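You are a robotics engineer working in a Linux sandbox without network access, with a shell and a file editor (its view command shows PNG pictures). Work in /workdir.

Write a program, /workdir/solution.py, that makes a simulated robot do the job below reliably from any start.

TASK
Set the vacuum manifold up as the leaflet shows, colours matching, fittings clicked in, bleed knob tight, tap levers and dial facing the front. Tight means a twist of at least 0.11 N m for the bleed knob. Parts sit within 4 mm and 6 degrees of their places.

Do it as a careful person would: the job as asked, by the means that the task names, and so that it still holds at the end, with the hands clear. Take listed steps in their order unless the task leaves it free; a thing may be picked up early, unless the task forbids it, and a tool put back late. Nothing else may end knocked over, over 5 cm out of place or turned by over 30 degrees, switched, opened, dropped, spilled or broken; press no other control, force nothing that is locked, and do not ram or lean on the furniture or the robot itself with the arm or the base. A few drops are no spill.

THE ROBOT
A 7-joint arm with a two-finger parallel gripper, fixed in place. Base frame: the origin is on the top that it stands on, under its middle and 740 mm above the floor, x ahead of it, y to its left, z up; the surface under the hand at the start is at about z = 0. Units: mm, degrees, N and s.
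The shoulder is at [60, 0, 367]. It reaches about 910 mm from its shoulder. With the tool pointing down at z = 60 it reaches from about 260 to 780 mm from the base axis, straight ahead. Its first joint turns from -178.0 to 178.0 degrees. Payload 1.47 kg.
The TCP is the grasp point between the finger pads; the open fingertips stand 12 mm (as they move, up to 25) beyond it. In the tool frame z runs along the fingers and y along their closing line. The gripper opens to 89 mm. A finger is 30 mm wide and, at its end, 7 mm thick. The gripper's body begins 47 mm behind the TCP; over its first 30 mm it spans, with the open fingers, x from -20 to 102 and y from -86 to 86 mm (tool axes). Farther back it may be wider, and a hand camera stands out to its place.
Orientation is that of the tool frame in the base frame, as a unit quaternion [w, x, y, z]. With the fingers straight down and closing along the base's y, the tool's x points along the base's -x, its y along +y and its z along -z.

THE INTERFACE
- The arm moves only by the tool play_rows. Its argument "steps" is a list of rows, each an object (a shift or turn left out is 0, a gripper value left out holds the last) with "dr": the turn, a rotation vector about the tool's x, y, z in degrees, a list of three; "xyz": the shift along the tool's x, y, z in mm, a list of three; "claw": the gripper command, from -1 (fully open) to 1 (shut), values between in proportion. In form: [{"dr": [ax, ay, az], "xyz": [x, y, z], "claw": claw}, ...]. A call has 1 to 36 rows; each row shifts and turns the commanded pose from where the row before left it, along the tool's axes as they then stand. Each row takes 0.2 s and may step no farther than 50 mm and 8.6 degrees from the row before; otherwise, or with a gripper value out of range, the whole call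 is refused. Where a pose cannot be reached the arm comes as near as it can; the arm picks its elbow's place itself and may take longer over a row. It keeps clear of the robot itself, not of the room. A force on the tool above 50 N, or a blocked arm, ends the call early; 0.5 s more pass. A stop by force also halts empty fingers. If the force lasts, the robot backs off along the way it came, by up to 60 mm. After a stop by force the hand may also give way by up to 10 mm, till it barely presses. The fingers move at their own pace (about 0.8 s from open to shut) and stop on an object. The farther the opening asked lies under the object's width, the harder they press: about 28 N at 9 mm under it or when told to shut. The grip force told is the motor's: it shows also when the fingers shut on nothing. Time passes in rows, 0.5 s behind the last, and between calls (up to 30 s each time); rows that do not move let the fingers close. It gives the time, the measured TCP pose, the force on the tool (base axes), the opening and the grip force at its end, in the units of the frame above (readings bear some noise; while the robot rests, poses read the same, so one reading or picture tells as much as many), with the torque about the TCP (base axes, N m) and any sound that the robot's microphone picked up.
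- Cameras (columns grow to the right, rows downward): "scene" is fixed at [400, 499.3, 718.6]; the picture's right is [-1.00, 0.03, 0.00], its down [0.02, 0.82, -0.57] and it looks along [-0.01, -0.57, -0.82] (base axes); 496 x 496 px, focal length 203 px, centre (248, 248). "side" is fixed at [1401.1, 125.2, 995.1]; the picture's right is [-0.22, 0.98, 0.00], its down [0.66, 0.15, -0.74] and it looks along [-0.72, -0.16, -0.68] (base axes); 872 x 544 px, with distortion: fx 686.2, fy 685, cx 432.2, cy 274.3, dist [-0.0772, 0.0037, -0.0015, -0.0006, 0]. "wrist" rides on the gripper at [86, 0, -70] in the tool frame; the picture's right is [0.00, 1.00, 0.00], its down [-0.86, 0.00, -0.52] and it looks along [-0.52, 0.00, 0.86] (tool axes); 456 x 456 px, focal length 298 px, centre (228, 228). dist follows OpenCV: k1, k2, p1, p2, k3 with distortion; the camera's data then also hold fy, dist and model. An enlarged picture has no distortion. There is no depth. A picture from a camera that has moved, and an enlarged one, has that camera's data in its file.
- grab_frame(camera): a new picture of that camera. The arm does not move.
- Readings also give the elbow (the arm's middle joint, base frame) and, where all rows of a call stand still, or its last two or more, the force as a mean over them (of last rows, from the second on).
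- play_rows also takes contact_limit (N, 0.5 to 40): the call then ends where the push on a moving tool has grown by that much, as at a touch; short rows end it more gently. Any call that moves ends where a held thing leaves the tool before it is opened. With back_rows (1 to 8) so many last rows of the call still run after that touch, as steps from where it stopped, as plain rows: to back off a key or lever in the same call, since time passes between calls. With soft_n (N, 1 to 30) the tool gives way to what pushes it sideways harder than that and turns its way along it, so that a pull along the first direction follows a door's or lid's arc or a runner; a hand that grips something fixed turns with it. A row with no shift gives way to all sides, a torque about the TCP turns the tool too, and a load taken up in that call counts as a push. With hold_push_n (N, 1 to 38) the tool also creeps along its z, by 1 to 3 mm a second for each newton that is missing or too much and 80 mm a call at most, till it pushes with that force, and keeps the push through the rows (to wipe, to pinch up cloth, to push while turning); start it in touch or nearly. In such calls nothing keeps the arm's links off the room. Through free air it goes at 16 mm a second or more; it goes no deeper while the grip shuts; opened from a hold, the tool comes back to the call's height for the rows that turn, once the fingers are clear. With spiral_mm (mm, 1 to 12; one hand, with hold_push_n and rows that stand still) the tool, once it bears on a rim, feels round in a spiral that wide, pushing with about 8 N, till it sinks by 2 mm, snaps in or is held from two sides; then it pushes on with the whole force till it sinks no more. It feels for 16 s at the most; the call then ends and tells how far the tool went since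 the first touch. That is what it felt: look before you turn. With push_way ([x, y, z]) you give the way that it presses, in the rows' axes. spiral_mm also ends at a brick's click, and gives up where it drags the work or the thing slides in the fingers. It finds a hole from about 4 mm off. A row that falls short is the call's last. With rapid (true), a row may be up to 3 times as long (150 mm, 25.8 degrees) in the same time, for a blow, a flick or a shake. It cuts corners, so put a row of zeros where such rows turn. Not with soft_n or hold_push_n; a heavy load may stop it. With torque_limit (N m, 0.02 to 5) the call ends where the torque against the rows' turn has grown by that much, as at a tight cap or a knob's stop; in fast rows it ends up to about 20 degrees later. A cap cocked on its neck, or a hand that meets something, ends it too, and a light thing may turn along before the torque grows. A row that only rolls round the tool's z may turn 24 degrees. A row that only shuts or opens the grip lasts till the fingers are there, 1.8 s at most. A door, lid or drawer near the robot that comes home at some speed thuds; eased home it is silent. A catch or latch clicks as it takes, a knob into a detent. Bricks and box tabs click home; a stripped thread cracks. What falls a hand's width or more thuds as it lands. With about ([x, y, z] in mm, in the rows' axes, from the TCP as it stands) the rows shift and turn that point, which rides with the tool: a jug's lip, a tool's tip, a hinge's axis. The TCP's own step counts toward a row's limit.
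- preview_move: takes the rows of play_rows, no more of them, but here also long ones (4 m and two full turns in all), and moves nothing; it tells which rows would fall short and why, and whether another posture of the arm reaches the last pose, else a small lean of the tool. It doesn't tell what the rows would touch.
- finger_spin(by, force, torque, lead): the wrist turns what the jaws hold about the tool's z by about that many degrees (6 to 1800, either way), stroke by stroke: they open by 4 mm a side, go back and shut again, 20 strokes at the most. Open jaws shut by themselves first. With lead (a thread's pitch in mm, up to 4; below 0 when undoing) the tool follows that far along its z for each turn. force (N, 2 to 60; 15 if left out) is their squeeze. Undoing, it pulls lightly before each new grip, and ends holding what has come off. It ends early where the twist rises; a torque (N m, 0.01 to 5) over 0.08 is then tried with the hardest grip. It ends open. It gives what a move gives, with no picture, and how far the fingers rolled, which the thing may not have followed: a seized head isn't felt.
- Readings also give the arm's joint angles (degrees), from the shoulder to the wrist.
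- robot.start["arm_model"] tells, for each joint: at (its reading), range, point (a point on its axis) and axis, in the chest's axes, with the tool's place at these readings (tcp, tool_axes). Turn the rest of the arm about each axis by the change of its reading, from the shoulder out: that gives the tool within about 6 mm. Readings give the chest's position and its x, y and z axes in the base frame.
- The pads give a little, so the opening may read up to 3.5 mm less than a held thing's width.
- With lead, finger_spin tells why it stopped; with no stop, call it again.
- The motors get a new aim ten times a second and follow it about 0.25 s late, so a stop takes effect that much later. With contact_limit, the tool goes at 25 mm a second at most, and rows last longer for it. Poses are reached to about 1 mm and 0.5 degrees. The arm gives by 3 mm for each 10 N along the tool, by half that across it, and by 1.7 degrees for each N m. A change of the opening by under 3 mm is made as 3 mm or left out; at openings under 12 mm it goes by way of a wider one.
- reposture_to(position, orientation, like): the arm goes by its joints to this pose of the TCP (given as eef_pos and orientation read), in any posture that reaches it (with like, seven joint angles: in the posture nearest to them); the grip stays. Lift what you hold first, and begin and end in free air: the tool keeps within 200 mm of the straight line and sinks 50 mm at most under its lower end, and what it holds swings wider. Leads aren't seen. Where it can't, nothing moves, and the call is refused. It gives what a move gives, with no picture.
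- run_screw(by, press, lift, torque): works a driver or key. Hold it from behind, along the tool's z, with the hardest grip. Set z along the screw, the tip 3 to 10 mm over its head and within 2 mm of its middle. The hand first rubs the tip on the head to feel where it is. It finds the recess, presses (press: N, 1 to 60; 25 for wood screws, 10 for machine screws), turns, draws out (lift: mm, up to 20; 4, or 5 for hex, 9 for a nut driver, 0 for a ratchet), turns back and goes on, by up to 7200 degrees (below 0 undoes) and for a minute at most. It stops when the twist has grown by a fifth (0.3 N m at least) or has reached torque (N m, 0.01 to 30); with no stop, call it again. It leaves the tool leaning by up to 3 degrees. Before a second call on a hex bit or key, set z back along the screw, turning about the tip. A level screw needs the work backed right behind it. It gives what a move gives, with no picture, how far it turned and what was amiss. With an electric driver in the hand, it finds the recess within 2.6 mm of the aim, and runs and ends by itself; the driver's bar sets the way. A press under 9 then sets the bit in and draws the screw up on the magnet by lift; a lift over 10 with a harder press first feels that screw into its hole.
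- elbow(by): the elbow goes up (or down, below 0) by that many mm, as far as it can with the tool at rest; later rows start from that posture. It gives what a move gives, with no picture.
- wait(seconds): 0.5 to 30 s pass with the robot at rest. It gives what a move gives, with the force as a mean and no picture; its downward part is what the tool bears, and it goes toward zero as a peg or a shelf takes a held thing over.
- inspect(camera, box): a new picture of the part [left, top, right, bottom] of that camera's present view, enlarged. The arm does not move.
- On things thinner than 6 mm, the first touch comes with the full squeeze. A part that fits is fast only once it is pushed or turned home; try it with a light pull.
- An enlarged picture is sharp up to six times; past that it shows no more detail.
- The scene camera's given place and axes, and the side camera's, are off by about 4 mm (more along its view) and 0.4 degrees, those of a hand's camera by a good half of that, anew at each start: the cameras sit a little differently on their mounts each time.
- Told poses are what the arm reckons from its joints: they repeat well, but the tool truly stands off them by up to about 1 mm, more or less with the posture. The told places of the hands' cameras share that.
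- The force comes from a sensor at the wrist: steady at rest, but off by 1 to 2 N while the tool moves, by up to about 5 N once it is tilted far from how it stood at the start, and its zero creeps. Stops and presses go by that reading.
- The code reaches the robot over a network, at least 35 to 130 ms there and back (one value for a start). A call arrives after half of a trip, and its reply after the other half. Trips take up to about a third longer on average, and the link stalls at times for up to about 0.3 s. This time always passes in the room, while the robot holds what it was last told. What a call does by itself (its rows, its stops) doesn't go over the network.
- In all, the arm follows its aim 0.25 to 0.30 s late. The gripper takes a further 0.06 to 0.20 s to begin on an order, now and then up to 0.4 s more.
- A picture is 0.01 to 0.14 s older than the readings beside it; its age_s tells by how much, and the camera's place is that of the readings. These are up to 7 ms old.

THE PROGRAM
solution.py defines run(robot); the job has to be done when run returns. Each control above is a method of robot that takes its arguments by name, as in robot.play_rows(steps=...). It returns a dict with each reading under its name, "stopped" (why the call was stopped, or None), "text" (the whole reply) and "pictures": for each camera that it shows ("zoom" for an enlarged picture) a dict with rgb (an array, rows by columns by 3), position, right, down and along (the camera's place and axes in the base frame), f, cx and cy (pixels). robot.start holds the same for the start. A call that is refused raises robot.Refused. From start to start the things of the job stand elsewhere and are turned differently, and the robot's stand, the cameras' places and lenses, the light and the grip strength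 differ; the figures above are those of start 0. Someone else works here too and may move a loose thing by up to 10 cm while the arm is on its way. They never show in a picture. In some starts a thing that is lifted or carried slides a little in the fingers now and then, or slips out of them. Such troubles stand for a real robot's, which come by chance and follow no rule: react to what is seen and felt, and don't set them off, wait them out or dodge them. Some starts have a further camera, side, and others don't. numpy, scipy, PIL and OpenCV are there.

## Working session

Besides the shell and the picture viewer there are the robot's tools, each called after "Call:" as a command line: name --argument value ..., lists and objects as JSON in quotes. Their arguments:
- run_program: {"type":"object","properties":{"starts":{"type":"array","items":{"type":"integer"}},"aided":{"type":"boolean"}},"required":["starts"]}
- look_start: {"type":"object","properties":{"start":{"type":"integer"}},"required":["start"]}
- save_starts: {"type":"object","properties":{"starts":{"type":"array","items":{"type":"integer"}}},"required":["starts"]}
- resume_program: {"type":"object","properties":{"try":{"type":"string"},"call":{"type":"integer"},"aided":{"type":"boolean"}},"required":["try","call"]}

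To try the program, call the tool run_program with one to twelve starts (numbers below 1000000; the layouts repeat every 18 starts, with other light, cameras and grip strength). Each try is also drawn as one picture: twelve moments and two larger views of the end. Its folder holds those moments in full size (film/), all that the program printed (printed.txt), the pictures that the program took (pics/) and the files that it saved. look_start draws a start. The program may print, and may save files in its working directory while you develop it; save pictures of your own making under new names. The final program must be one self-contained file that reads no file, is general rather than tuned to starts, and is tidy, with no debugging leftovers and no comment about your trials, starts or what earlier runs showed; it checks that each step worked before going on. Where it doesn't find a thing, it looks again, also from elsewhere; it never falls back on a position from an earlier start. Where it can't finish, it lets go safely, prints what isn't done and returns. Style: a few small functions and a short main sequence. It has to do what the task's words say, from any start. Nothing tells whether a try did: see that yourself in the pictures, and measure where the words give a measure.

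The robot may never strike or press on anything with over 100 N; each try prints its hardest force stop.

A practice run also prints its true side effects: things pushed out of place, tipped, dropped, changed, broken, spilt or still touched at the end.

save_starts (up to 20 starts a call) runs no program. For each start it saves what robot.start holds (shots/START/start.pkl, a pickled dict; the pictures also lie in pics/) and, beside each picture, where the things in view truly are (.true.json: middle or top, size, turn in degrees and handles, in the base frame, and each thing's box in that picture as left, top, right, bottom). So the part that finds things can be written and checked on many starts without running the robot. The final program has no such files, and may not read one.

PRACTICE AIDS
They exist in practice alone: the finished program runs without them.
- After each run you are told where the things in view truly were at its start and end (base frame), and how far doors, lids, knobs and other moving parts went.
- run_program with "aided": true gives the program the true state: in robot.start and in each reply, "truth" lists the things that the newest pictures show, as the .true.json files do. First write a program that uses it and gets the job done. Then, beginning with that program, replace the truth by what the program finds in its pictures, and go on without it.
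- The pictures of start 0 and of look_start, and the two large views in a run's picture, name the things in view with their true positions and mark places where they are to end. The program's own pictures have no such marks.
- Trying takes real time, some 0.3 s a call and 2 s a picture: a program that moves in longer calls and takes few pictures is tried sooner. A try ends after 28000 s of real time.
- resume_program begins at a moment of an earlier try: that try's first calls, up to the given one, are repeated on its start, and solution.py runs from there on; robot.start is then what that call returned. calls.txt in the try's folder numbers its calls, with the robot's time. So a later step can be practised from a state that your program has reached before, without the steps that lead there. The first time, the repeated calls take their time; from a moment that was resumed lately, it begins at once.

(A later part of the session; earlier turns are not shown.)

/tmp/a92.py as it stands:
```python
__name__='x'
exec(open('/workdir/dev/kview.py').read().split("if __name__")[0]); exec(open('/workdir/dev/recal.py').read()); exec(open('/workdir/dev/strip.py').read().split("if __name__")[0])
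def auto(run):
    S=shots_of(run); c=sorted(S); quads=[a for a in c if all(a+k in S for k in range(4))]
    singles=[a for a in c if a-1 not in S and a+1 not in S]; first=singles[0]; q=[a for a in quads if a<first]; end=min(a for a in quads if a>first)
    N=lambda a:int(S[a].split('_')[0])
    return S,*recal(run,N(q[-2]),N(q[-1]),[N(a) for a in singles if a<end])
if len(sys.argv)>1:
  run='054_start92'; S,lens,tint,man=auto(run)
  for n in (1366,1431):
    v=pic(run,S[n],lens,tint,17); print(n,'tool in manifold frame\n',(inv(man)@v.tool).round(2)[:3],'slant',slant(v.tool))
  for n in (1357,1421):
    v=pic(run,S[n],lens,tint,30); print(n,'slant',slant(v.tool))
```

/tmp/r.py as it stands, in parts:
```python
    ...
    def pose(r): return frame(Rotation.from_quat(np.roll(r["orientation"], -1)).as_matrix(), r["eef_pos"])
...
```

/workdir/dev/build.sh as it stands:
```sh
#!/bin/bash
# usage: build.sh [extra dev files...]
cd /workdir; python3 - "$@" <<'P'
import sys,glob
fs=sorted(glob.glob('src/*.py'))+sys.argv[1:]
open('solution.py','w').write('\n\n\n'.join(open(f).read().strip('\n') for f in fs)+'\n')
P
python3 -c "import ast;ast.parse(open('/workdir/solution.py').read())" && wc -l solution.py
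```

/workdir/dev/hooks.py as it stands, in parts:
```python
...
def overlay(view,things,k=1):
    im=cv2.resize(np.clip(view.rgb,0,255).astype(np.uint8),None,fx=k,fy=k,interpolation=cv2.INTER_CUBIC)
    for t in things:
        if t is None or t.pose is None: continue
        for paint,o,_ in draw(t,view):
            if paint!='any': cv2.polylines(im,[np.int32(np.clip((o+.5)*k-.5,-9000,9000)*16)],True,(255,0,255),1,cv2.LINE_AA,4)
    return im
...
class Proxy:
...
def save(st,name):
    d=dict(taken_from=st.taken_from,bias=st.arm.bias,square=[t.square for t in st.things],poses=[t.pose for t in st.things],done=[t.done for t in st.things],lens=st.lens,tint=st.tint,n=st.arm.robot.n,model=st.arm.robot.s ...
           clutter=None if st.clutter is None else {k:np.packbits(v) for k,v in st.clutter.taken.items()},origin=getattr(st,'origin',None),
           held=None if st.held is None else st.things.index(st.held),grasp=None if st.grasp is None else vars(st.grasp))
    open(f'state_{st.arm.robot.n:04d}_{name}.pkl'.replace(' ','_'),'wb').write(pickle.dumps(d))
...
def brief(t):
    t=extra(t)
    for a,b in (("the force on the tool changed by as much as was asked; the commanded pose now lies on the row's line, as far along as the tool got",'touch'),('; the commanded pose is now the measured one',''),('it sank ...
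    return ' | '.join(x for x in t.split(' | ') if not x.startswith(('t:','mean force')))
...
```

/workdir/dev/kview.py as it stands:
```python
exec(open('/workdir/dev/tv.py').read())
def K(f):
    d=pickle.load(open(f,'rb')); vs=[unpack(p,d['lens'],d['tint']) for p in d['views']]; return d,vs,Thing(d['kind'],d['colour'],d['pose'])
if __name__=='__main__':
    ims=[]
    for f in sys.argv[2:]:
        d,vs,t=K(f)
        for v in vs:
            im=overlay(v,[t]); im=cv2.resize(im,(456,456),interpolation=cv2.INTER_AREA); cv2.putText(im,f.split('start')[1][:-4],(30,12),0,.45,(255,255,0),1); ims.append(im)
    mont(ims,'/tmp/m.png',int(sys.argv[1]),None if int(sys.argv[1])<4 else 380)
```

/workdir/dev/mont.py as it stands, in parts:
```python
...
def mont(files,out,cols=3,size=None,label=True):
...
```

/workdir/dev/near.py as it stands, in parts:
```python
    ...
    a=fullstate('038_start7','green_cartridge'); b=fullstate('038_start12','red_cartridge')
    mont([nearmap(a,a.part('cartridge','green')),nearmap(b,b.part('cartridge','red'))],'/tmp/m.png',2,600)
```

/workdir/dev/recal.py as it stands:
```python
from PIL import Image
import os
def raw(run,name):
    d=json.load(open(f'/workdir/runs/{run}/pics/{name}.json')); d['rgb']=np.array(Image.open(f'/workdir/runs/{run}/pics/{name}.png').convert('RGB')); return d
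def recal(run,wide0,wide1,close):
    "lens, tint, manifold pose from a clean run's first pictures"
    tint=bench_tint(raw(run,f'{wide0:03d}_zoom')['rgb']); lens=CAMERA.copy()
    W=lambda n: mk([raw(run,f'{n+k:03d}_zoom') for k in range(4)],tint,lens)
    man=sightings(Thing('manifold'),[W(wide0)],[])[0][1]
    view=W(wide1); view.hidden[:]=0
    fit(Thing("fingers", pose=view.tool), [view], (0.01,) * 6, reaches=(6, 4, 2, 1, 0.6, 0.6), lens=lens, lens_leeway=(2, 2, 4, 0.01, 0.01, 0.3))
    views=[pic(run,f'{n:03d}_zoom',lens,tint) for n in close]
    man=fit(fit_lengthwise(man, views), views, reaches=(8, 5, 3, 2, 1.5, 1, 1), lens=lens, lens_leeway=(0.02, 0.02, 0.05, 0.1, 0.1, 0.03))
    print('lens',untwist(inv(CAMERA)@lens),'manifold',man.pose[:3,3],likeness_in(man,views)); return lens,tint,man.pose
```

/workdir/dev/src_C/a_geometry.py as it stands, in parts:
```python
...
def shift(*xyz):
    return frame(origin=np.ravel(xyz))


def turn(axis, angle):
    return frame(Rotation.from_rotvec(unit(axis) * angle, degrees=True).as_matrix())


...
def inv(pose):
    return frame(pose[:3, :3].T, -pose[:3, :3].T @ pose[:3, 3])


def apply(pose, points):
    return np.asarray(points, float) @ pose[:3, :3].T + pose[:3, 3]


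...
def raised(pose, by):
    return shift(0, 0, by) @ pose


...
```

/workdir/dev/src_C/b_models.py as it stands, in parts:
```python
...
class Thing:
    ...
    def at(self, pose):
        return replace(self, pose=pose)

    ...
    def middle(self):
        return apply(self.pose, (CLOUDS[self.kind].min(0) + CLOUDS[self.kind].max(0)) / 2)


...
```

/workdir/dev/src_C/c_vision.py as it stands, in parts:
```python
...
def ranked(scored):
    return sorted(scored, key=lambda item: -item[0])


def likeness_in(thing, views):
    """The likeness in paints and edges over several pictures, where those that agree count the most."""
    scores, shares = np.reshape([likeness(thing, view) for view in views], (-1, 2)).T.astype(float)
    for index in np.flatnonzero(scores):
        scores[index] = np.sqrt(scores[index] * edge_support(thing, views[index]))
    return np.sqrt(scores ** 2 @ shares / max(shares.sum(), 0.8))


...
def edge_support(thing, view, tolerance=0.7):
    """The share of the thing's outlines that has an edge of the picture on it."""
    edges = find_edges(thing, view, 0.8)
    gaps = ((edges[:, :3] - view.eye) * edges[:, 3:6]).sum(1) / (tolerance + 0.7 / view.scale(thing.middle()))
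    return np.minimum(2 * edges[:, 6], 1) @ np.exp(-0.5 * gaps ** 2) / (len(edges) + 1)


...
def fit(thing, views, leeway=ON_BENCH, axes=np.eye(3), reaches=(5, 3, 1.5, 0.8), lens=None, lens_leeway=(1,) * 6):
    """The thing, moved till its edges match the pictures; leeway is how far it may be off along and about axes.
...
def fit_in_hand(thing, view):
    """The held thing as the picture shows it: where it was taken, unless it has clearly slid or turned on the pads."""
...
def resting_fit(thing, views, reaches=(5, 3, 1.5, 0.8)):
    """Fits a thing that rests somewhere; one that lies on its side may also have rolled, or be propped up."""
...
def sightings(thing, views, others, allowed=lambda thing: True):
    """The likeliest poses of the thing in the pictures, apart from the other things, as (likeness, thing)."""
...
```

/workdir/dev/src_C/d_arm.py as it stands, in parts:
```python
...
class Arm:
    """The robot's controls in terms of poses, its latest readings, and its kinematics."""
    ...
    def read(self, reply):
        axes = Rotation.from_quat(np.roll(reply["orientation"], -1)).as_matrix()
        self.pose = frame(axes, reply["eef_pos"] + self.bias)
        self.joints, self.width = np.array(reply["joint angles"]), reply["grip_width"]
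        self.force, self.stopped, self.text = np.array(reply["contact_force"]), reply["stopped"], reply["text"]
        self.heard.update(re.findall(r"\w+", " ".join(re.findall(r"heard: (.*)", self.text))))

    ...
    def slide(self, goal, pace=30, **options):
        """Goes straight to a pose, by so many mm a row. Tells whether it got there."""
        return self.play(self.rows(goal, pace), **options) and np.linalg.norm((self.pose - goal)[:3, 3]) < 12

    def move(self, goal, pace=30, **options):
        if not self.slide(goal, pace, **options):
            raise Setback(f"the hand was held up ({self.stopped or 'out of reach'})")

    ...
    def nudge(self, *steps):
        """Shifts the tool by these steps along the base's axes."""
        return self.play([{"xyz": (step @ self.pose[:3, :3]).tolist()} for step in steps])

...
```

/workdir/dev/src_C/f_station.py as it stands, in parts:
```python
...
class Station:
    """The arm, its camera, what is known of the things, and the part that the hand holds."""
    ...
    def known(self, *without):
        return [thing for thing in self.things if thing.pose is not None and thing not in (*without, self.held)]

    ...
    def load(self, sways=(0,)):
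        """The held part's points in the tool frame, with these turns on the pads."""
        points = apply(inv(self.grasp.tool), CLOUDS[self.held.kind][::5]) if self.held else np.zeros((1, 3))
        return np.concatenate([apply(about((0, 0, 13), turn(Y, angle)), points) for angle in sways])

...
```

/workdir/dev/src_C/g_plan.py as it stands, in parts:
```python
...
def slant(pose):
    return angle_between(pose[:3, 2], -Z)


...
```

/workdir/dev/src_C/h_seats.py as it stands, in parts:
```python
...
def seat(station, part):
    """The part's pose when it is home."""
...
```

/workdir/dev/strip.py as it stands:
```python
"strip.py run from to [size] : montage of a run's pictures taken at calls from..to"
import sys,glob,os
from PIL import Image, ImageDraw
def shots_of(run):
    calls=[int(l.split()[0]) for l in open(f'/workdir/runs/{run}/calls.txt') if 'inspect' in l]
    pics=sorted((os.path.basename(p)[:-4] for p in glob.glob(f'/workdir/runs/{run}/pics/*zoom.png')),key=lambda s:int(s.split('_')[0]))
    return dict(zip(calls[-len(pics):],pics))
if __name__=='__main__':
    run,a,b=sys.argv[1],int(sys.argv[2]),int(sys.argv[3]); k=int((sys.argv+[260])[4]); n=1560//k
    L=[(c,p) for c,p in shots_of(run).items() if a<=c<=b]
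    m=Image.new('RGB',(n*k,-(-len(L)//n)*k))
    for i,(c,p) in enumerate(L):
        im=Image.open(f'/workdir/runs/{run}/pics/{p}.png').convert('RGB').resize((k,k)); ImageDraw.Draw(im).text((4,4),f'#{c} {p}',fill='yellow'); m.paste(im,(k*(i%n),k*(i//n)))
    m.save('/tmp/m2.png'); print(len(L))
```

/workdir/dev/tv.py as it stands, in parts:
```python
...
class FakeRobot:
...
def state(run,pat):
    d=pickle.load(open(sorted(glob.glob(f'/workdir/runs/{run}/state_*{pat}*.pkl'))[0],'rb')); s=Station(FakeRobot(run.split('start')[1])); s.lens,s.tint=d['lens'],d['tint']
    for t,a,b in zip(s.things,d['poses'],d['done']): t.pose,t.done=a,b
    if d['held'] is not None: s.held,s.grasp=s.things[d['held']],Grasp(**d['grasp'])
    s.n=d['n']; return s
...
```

View /tmp/m2.png

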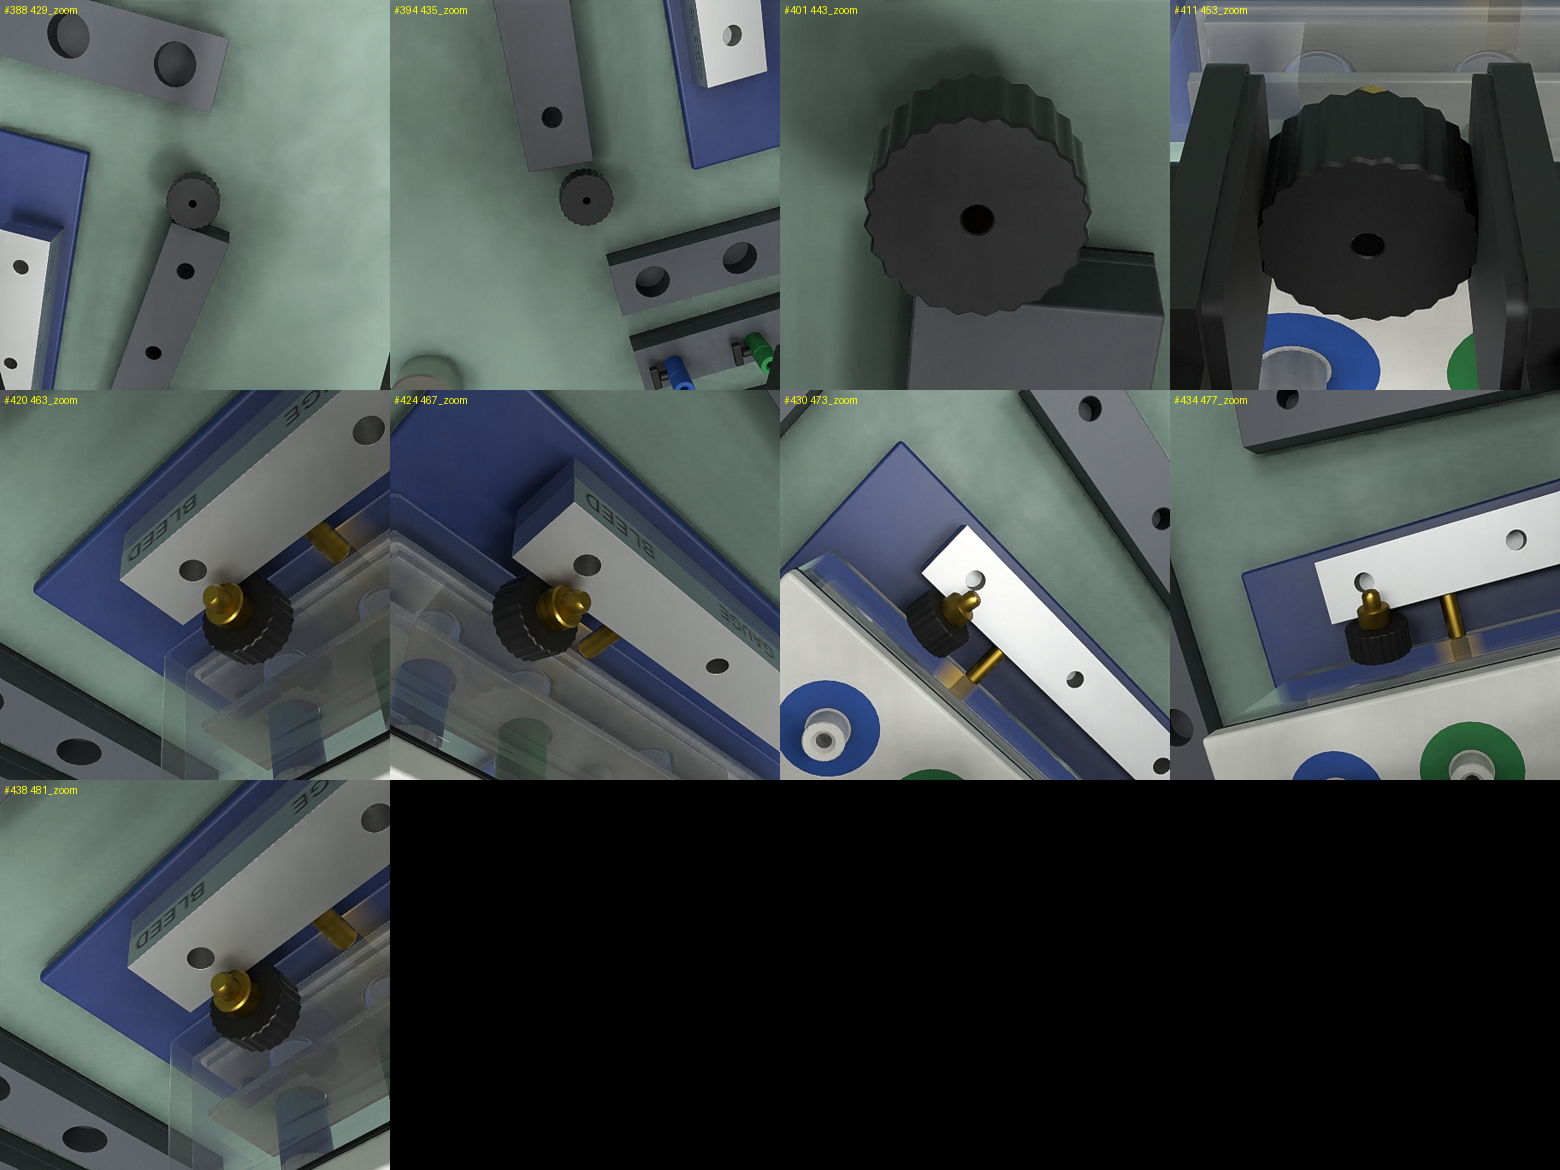

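```bash
cd /workdir; cat > /tmp/b102.py <<'E'
import sys; sys.argv=sys.argv[:1]
exec(open('/tmp/a92.py').read())
run='054_start102'; S,lens,tint,man=auto(run)
pickle.dump((S,lens,tint,man),open('/tmp/c102.pkl','wb'))
k=Thing('knob'); vs=[pic(run,S[n],lens,tint,88) for n in (388,394)]
sc,f=sightings(k,vs,[])[0]; print(sc,f.pose.round(2))
vh=pic(run,S[401],lens,tint,41); f=resting_fit(f,vs+[vh],(3,1.5,.8)); print('hover slant',slant(vh.tool),vh.tool[:3,3],f.pose[:3,3],likeness_in(f,[vh]))
free=fit(f,vs+[vh],(5,5,5,10,10,.1)); print('free',free.pose.round(2),likeness_in(free,vs+[vh]),likeness_in(f,vs+[vh]))
v=pic(run,S[411],lens,tint,27); print('slant',slant(v.tool)); print((inv(man)@v.tool).round(2)); v.colour_blind=True
best=[]
for z in range(60,130,1):
    t=k.at(man@shift(66,-65,z)); best.append((edge_support(t,v,.25),t))
s,t=ranked(best)[0]; print(s,t.pose[2,3]); g=fit_in_hand(t,v); print(g is t,(inv(man)@g.pose).round(2))
pads=v.tool@shift(0,0,13); opts=[]
for a in range(-30,31,6):
    u=fit(t.at(pads@turn(Y,a)@inv(pads)@t.pose),[v],(3,1,3,3,10,3),pads[:3,:3],(3,1.5,.8)); opts.append((edge_support(u,v,.25),u))
for s,u in ranked(opts)[:4]: print(round(s,2),(inv(man)@u.pose)[:3,2:].T.round(2))
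u=ranked(opts)[0][1]
mont([overlay(vh,[f]),overlay(v,[t]),overlay(v,[u])],'/tmp/m.png',3,None)
E
rm -f /tmp/m.png; OMP_NUM_THREADS=1 python3 -u /tmp/b102.py
```

```text
lens [ 1.51  2.01  0.05  0.01 -0.06  0.13] manifold [517.35 -48.64   0.02] 0.855807028303393
0.8453516357739115 [[   0.86    0.5     0.    500.87]
 [  -0.5     0.86    0.   -239.08]
 [  -0.     -0.      1.      0.02]
 [   0.      0.      0.      1.  ]]
hover slant 0.21477588568264122 [ 500.35 -239.69  118.19] [ 501.32 -238.9     0.02] 0.6634673216250837
free [[   0.86    0.51   -0.05  502.51]
 [  -0.5     0.86    0.05 -239.83]
 [   0.07   -0.01    1.      0.34]
 [   0.      0.      0.      1.  ]] 0.7852106576485396 0.7828741094099294
slant 0.24110052316022212
[[  0.01  -1.     0.    64.65]
 [ -1.    -0.01   0.   -63.81]
 [ -0.    -0.    -1.   146.59]
 [  0.     0.     0.     1.  ]]
0.3352360723601378 60.01442332873464
True [[  1.  -0.   0.  66.]
 [ -0.   1.  -0. -65.]
 [  0.  -0.   1.  60.]
 [  0.   0.   0.   1.]]
0.44 [[ -0.06  -0.37   0.93]
 [ 65.69 -42.26  66.32]]
0.36 [[  0.    -0.01   1.  ]
 [ 65.45 -66.88  60.62]]
0.33 [[ -0.02  -0.23   0.97]
 [ 66.17 -58.33  63.39]]
0.31 [[ -0.01  -0.3    0.95]
 [ 65.3  -39.1   65.16]]
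```

View /tmp/m.png

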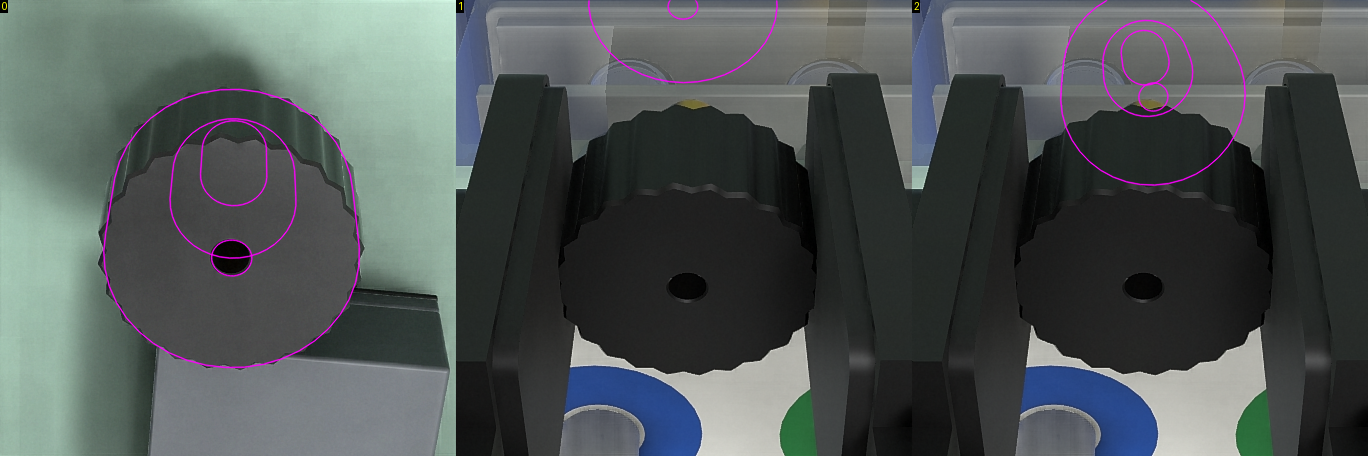

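```bash
cd /workdir; sed -i 's/range(60,130,1)/(110.3,)/' /tmp/b102.py; rm -f /tmp/m.png; OMP_NUM_THREADS=1 python3 -u /tmp/b102.py | tail -14
```

```text
 [  0.     0.     0.     1.  ]]
0.2804364823785316 110.31442327797822
False [[  1.    -0.02  -0.01  65.94]
 [  0.02   1.    -0.03 -60.32]
 [  0.01   0.03   1.   108.41]
 [  0.     0.     0.     1.  ]]
0.81 [[ -0.01  -0.02   1.  ]
 [ 64.87 -61.74 109.76]]
0.81 [[ -0.01  -0.02   1.  ]
 [ 64.9  -61.73 109.69]]
0.81 [[ -0.01  -0.02   1.  ]
 [ 64.93 -61.74 109.77]]
0.79 [[ -0.01  -0.02   1.  ]
 [ 64.75 -61.57 109.66]]
```

View /tmp/m.png

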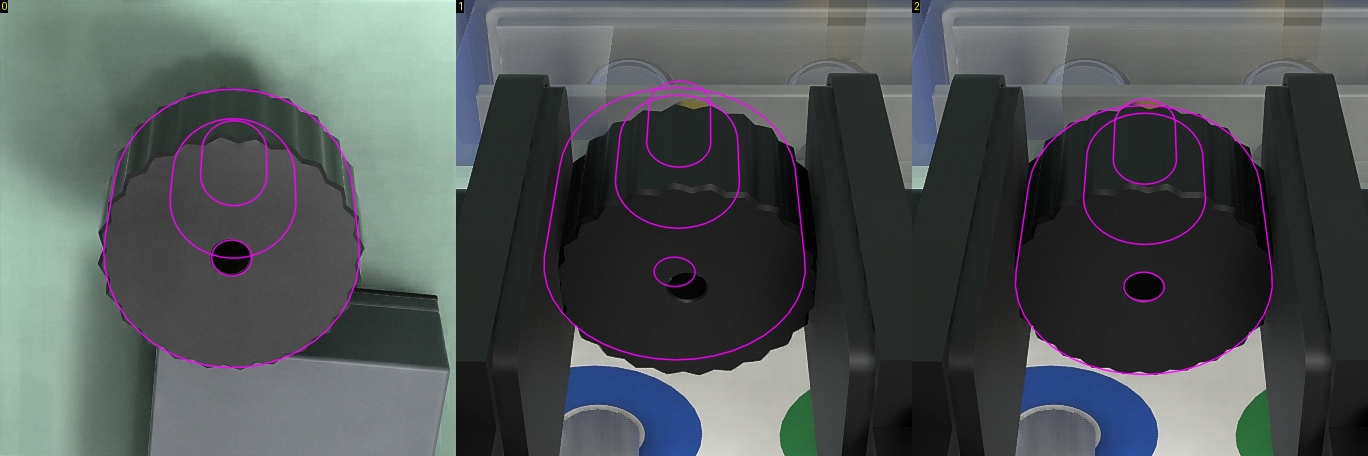

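```bash
cd /workdir; python3 - <<'E'
import pickle,numpy as np
S,lens,tint,man=pickle.load(open('/tmp/c102.pkl','rb'))
open('/tmp/state.py','w').write(f'MAN=np.array({man.tolist()})\nMODEL={pickle.load(open("shots/12/start.pkl","rb"))["arm_model"]!r}\n')
E
cat > /tmp/r.py <<'E'
def run(robot):
    p=Proxy(robot); p.start=dict(robot.start,arm_model=MODEL); arm=Arm(p); R=MAN[:3,:3]
    P0=arm.pose; print('start',apply(inv(MAN),P0[:3,3]),arm.force,arm.width)
    def probe():
        a,f=arm.pose,arm.force; out=[]
        for d in (P0[:3,1],P0[:3,0]):
            arm.nudge(3*d); f1,p1=arm.force,arm.pose
            arm.nudge(-3*d,-3*d); f2,p2=arm.force,arm.pose
            arm.nudge(3*d); out.append('dF %.1f went %.1f'%((f2-f1)@d,(p1-p2)[:3,3]@d))
        f,a=arm.force,arm.pose; arm.nudge(3*Z); out.append('up dF %.1f (F %.1f) went %.1f'%(arm.force[2]-f[2],arm.force[2],(arm.pose-a)[2,3]))
        f,a=arm.force,arm.pose; arm.nudge(2*Z); out.append('up dF %.1f (F %.1f) went %.1f'%(arm.force[2]-f[2],arm.force[2],(arm.pose-a)[2,3]))
        print('    ',' | '.join(out),arm.width,arm.heard); arm.heard.clear()
    probe()
    for dx,dy in ((0,6),(0,-2),(0,-3),(0,-1),(0,0),(-2,-2),(2,-2),(0,-5)):
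        if not arm.slide(raised(P0,7)@shift(0,0,0) if False else shift(0,0,P0[2,3]+7-arm.pose[2,3])@arm.pose,2,contact_limit=7): print('held on',arm.force,brief(arm.text)); break
        arm.move(shift(R@np.array((dx,dy,7.)))@P0,5); free=arm.force
        arm.slide(raised(arm.pose,-16),2,contact_limit=4)
        print((dx,dy),'at',R.T@(arm.pose-P0)[:3,3],'F',arm.force,'free',free,arm.heard)
        probe()
    robot.inspect(camera='wrist',box=[100,100,356,356])
E
dev/build.sh dev/hooks.py /tmp/state.py /tmp/r.py
```

```text
1956 solution.py
```

Call:
resume_program --try "054_start102" --call 413

```text
start 102: the program ran to its end; ended at 641 s after 97 calls; force stops 0; side effects: sm bleed is still touched; picture: runs/056_start102/film.png
truly, at the start (base frame, mm): vial carrier middle [241.0, 88.0, 38.0], turned 41.0 degrees; manifold lid middle [307.0, 21.0, 22.0], turned 48.0 degrees; red vial middle [677.0, -449.0, 30.0], turned -154.0 degrees; yellow vial middle [601.0, -375.0, 30.0], turned -20.0 degrees; green vial middle [750.0, -350.0, 30.0], turned -150.0 degrees; blue vial middle [360.0, -251.0, 30.0], turned 70.0 degrees; red tap middle [710.0, -197.0, 28.0], turned -43.0 degrees; red cartridge middle [825.0, -218.0, 9.0], turned 69.0 degrees; yellow tap middle [674.0, -235.0, 28.0], turned -43.0 degrees; yellow cartridge middle [505.0, -446.0, 9.0], turned -137.0 degrees; green tap middle [638.0, -273.0, 28.0], turned -43.0 degrees; green cartridge middle [832.0, -173.0, 9.0], turned 14.0 degrees; blue tap middle [602.0, -311.0, 28.0], turned -43.0 degrees; blue cartridge middle [566.0, 13.0, 9.0], turned -134.0 degrees; brass hose nipple middle [291.0, -194.0, 8.0], turned 159.0 degrees; small dial gauge middle [481.0,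 -410.0, 11.0], turned -168.0 degrees
truly, at the end (base frame, mm): vial carrier middle [516.0, -47.0, 55.0], turned 135.0 degrees; manifold lid middle [517.0, -47.0, 99.0], turned -45.0 degrees; red vial middle [460.0, 9.0, 51.0], turned 144.0 degrees; yellow vial middle [491.0, -22.0, 51.0], turned 58.0 degrees; green vial middle [542.0, -73.0, 51.0], turned 107.0 degrees; blue vial middle [573.0, -104.0, 51.0], turned 144.0 degrees; red tap middle [710.0, -197.0, 28.0], turned -43.0 degrees; red cartridge middle [825.0, -218.0, 9.0], turned 69.0 degrees; yellow tap middle [674.0, -235.0, 28.0], turned -43.0 degrees; yellow cartridge middle [505.0, -446.0, 9.0], turned -137.0 degrees; green tap middle [638.0, -273.0, 28.0], turned -43.0 degrees; green cartridge middle [832.0, -173.0, 9.0], turned 14.0 degrees; blue tap middle [602.0, -311.0, 28.0], turned -43.0 degrees; blue cartridge middle [564.0, 15.0, 8.0], turned 136.0 degrees; brass hose nipple middle [291.0, -194.0, 8.0], turned 159.0 degrees; small dial gauge middle [481.0, -410.0, 11.0], turned -168.0 degrees
start [ 64.73 -62.64  68.79] [-0.4  0.3  0.7] 27.2
     dF 4.1 went 4.8 | dF 7.2 went 0.5 | up dF 0.0 (F -0.1) went 3.4 | up dF -0.3 (F -0.4) went 1.4 26.9 set()
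(0, 6) at [-0.05  6.15 -1.  ] F [-0.1  0.3  0.4] free [-0.5  0.3 -0.2] set()
     dF 0.6 went 6.6 | dF 0.3 went 5.7 | up dF -0.4 (F 0.1) went 3.2 | up dF -0.1 (F 0.0) went 1.6 26.9 set()
(0, -2) at [ 0.42 -2.26 -0.8 ] F [-0.4  0.5 -0.1] free [0.  0.5 0.2] set()
     dF 9.6 went 0.1 | dF 8.1 went 0.1 | up dF -1.0 (F 0.1) went 3.6 | up dF -0.3 (F -0.2) went 1.7 26.9 set()
(0, -3) at [ 0.27 -2.83 -0.9 ] F [-0.4  0.5  0.7] free [ 0.  -0.1 -0.1] set()
     dF 9.5 went 0.1 | dF 7.5 went 0.1 | up dF -0.2 (F 0.3) went 3.6 | up dF -0.2 (F 0.1) went 1.2 26.9 set()
(0, -1) at [ 0.2  -2.48  0.  ] F [-1.2 -2.1  0.7] free [-0.3  0.  -0.1] set()
     dF 10.4 went 0.1 | dF 8.4 went 0.1 | up dF -1.9 (F -0.1) went 3.3 | up dF 0.0 (F -0.1) went 2.4 26.9 set()
(0, 0) at [0.43 0.28 0.5 ] F [-0.2  0.3  0.4] free [-0.3  0.4  0.1] set()
     dF 9.6 went 0.1 | dF 8.2 went 0.1 | up dF -1.6 (F -0.3) went 2.2 | up dF 0.4 (F 0.1) went 3.0 26.9 set()
(-2, -2) at [-1.99 -2.82  0.1 ] F [ 0.4 -0.5 -1.9] free [-0.1  0.  -0.1] set()
     dF 12.1 went 0.1 | dF 7.2 went 0.0 | up dF -1.0 (F -0.2) went 3.4 | up dF 0.0 (F -0.2) went 2.1 26.9 set()
(2, -2) at [ 2.04 -1.78  0.2 ] F [0.2 0.2 0. ] free [-0.2 -0.3  0.1] set()
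     dF 11.8 went 0.2 | dF 8.0 went 0.1 | up dF -1.6 (F -0.4) went 0.9 | up dF 0.4 (F 0.0) went 4.6 26.9 set()
(0, -5) at [-1.01 -3.81  0.2 ] F [0.  2.7 0.1] free [ 0.1  0.4 -0.1] set()
     dF 11.3 went 0.1 | dF 9.2 went 0.1 | up dF -0.9 (F 0.2) went 2.9 | up dF -0.2 (F 0.0) went 2.1 26.9 set()
```

```bash
cd /workdir; cp dev/final_C.py solution.py
python3 - <<'E'
import sys; sys.argv=['x']; __name__='x'
exec(open('/workdir/dev/strip.py').read())
L=[('054_start96',c) for c in shots_of('054_start96') if 385<=c<=445][:8]+[('054_start87',c) for c in shots_of('054_start87') if 590<=c<=665][:8]+[('054_start93',c) for c in shots_of('054_start93') if 1283<=c<=1350][:8]
k=260;n=6; m=Image.new('RGB',(n*k,4*k))
for i,(r,c) in enumerate(L):
    im=Image.open(f'/workdir/runs/{r}/pics/{shots_of(r)[c]}.png').convert('RGB').resize((k,k)); ImageDraw.Draw(im).text((4,4),f'{r[9:]} #{c}',fill='yellow'); m.paste(im,(k*(i%n),k*(i//n)))
m.save('/tmp/m2.png')
E
for s in 96 87 93; do echo $s; cut -c1-110 runs/054_start$s/printed.txt | uniq -c | head -8; done
```

```text
96
      1 Setback: the fingers did not shut on the knob as they should.
      1 Setback: the knob has moved.
      1 Setback: the knob is nowhere to be seen.
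      6 Setback: the knob has moved.
      1 Not done: knob, nipple, gauge, red tap, yellow tap, green tap, blue tap, red cartridge, yellow cartridge, gree
87
      1 Setback: the fingers did not shut on the nipple as they should.
      1 Setback: the hand was held up (stopped in row 3: the held thing left the tool; the commanded pose is now the m
      1 Setback: the nipple is not seen in its hole.
      7 Setback: the nipple is nowhere to be seen.
      1 Not done: nipple, gauge, red tap, yellow tap, green tap, blue tap, red cartridge, yellow cartridge, green cart
93
      1 Setback: the hand was held up (out of reach).
      1 Setback: the yellow cartridge is not seen in its hole.
      7 Setback: the yellow cartridge is nowhere to be seen.
      1 Not done: yellow cartridge, green cartridge, blue cartridge
```

View /tmp/m2.png

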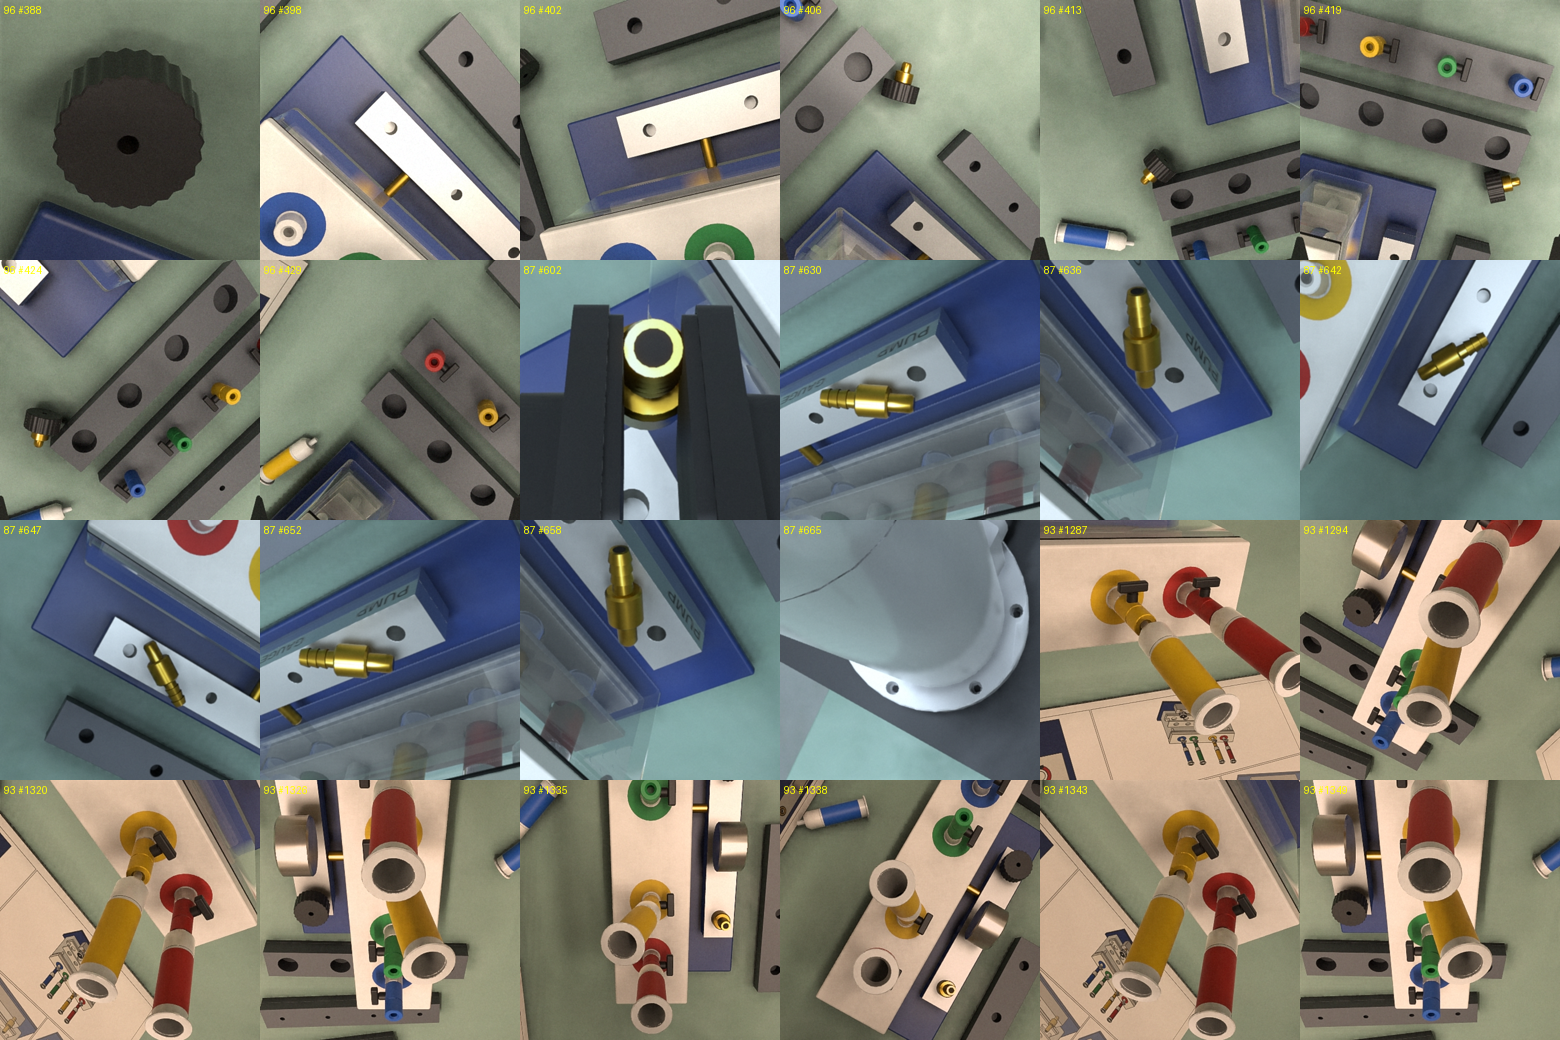

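```bash
cd /workdir; cat > /tmp/cases.py <<'E'
import sys; ARGV=sys.argv[1:]; sys.argv=sys.argv[:1]
exec(open('/tmp/a92.py').read())
def load(n):
    f=f'/tmp/c{n}.pkl'; run=f'054_start{n}'
    if not os.path.exists(f): pickle.dump(auto(run),open(f,'wb'))
    return (run,*pickle.load(open(f,'rb')))
def station_at(n,upto):
    run,S,lens,tint,man=load(n); st=Station(FakeRobot(n)); st.lens,st.tint=lens,tint; st.manifold.pose=man; st.leaflet.pose=man@shift(0,135,0)
    for p in st.parts:
        if str(p)==upto: return st,p,lambda c:pic(run,S[c],lens,tint,88)
        p.pose=seat(st,p); p.done=True
E
cat > /tmp/t1.py <<'E'
exec(open('/tmp/cases.py').read())
st,k,P=station_at(96,'knob'); k.handled=False; S=load(96)[1]
print([c for c in S if 400<c<560])
for a,b in ((406,413),(419,424),(424,429)):
    r=sightings(k,[P(a),P(b)],st.known(k),st.belongs)
    print(a,b,[(round(s,2),apply(inv(st.manifold.pose),t.middle()).round(),t.pose[2,2].round(2)) for s,t in r[:4]])
E
OMP_NUM_THREADS=1 python3 -u /tmp/t1.py; grep -h -B1 -A12 "seen" runs/04[0-5]*/printed.txt | grep -B14 "pushed to" | grep "pushed to" | awk '{print $0}' | grep -v "\[-\?0\. \+-\?0\. \+-\?0\.\]" | sort -k3 -n | tail -25
```

```text
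lens [ 0.24 -0.71 -5.37  0.13  0.04  0.11] manifold [517.67 -47.44   0.05] 0.843307447297403
[402, 406, 413, 419, 424, 429, 433, 439, 447, 450, 455, 461, 465, 469, 478, 482, 486, 487, 488, 489, 492, 497, 502, 506, 509, 510, 511, 512, 516, 520, 524, 528, 531, 532, 533, 534, 538, 542, 546, 547, 548, 549, 552, 556]
406 413 [(np.float64(0.53), array([183., -66.,  14.]), np.float64(1.0)), (np.float64(0.48), array([182., -30.,  14.]), np.float64(1.0)), (np.float64(0.46), array([194., -15.,  17.]), np.float64(-0.38)), (np.float64(0.44), array([ 170., -126.,   25.]), np.float64(1.0))]
419 424 [(np.float64(0.6), array([189.,  46.,  11.]), np.float64(0.59)), (np.float64(0.59), array([181.,  38.,  14.]), np.float64(1.0)), (np.float64(0.55), array([191.,  40.,  13.]), np.float64(0.9)), (np.float64(0.54), array([239., -15.,  15.]), np.float64(-0.13))]
424 429 [(np.float64(0.61), array([ 173., -131.,   11.]), np.float64(0.59)), (np.float64(0.53), array([240.,  35.,  14.]), np.float64(1.0)), (np.float64(0.51), array([185.,  39.,  14.]), np.float64(1.0)), (np.float64(0.46), array([238., -15.,  14.]), np.float64(-0.08))]
    pushed to 1.5 lean [ 0. -0.  0.] SNAP
    pushed to 1.5 lean [ 0. -0.  0.] SNAP
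    pushed to 1.6 lean [ 0. -0.  0.] SNAP
    pushed to 2.0 lean [ 0. -0.  0.] SNAP
    pushed to 2.8 lean [-1.3  0.5  0. ] SNAP
    pushed to 3.2 lean [ 0.3 -1.6  0. ] SNAP
    pushed to 3.2 lean [-0.1  0.6  0. ] SNAP
    pushed to 3.2 lean [-2.9 -0.3  0. ] SNAP
    pushed to 3.3 lean [-0.5 -1.2  0. ] SNAP
    pushed to 3.3 lean [-1.4  1.2  0. ] SNAP
    pushed to 3.4 lean [-2.7 -0.3  0. ] SNAP
    pushed to 3.4 lean [0.4 0.1 0. ] SNAP
    pushed to 3.5 lean [ 0.  -0.8  0. ] SNAP
    pushed to 3.5 lean [-0.7 -1.5  0. ] SNAP
    pushed to 3.5 lean [-0.9  1.3  0. ] SNAP
    pushed to 3.5 lean [-1.8  2.6  0. ] SNAP
    pushed to 3.5 lean [0.1 0.1 0. ] SNAP
    pushed to 3.6 lean [-0.2  0.1  0. ] SNAP
    pushed to 3.6 lean [0.2 0.6 0. ] SNAP
    pushed to 3.8 lean [-0.5 -2.5  0. ] SNAP
    pushed to 3.8 lean [-2.5 -1.5  0. ] SNAP
    pushed to 3.9 lean [-0.3 -1.8  0. ] SNAP
    pushed to 4.1 lean [ 2.5 -0.8  0. ] SNAP
    pushed to 4.1 lean [-0.1 -0.1  0. ] SNAP
    pushed to 4.1 lean [-2.1  0.7  0. ] SNAP
```

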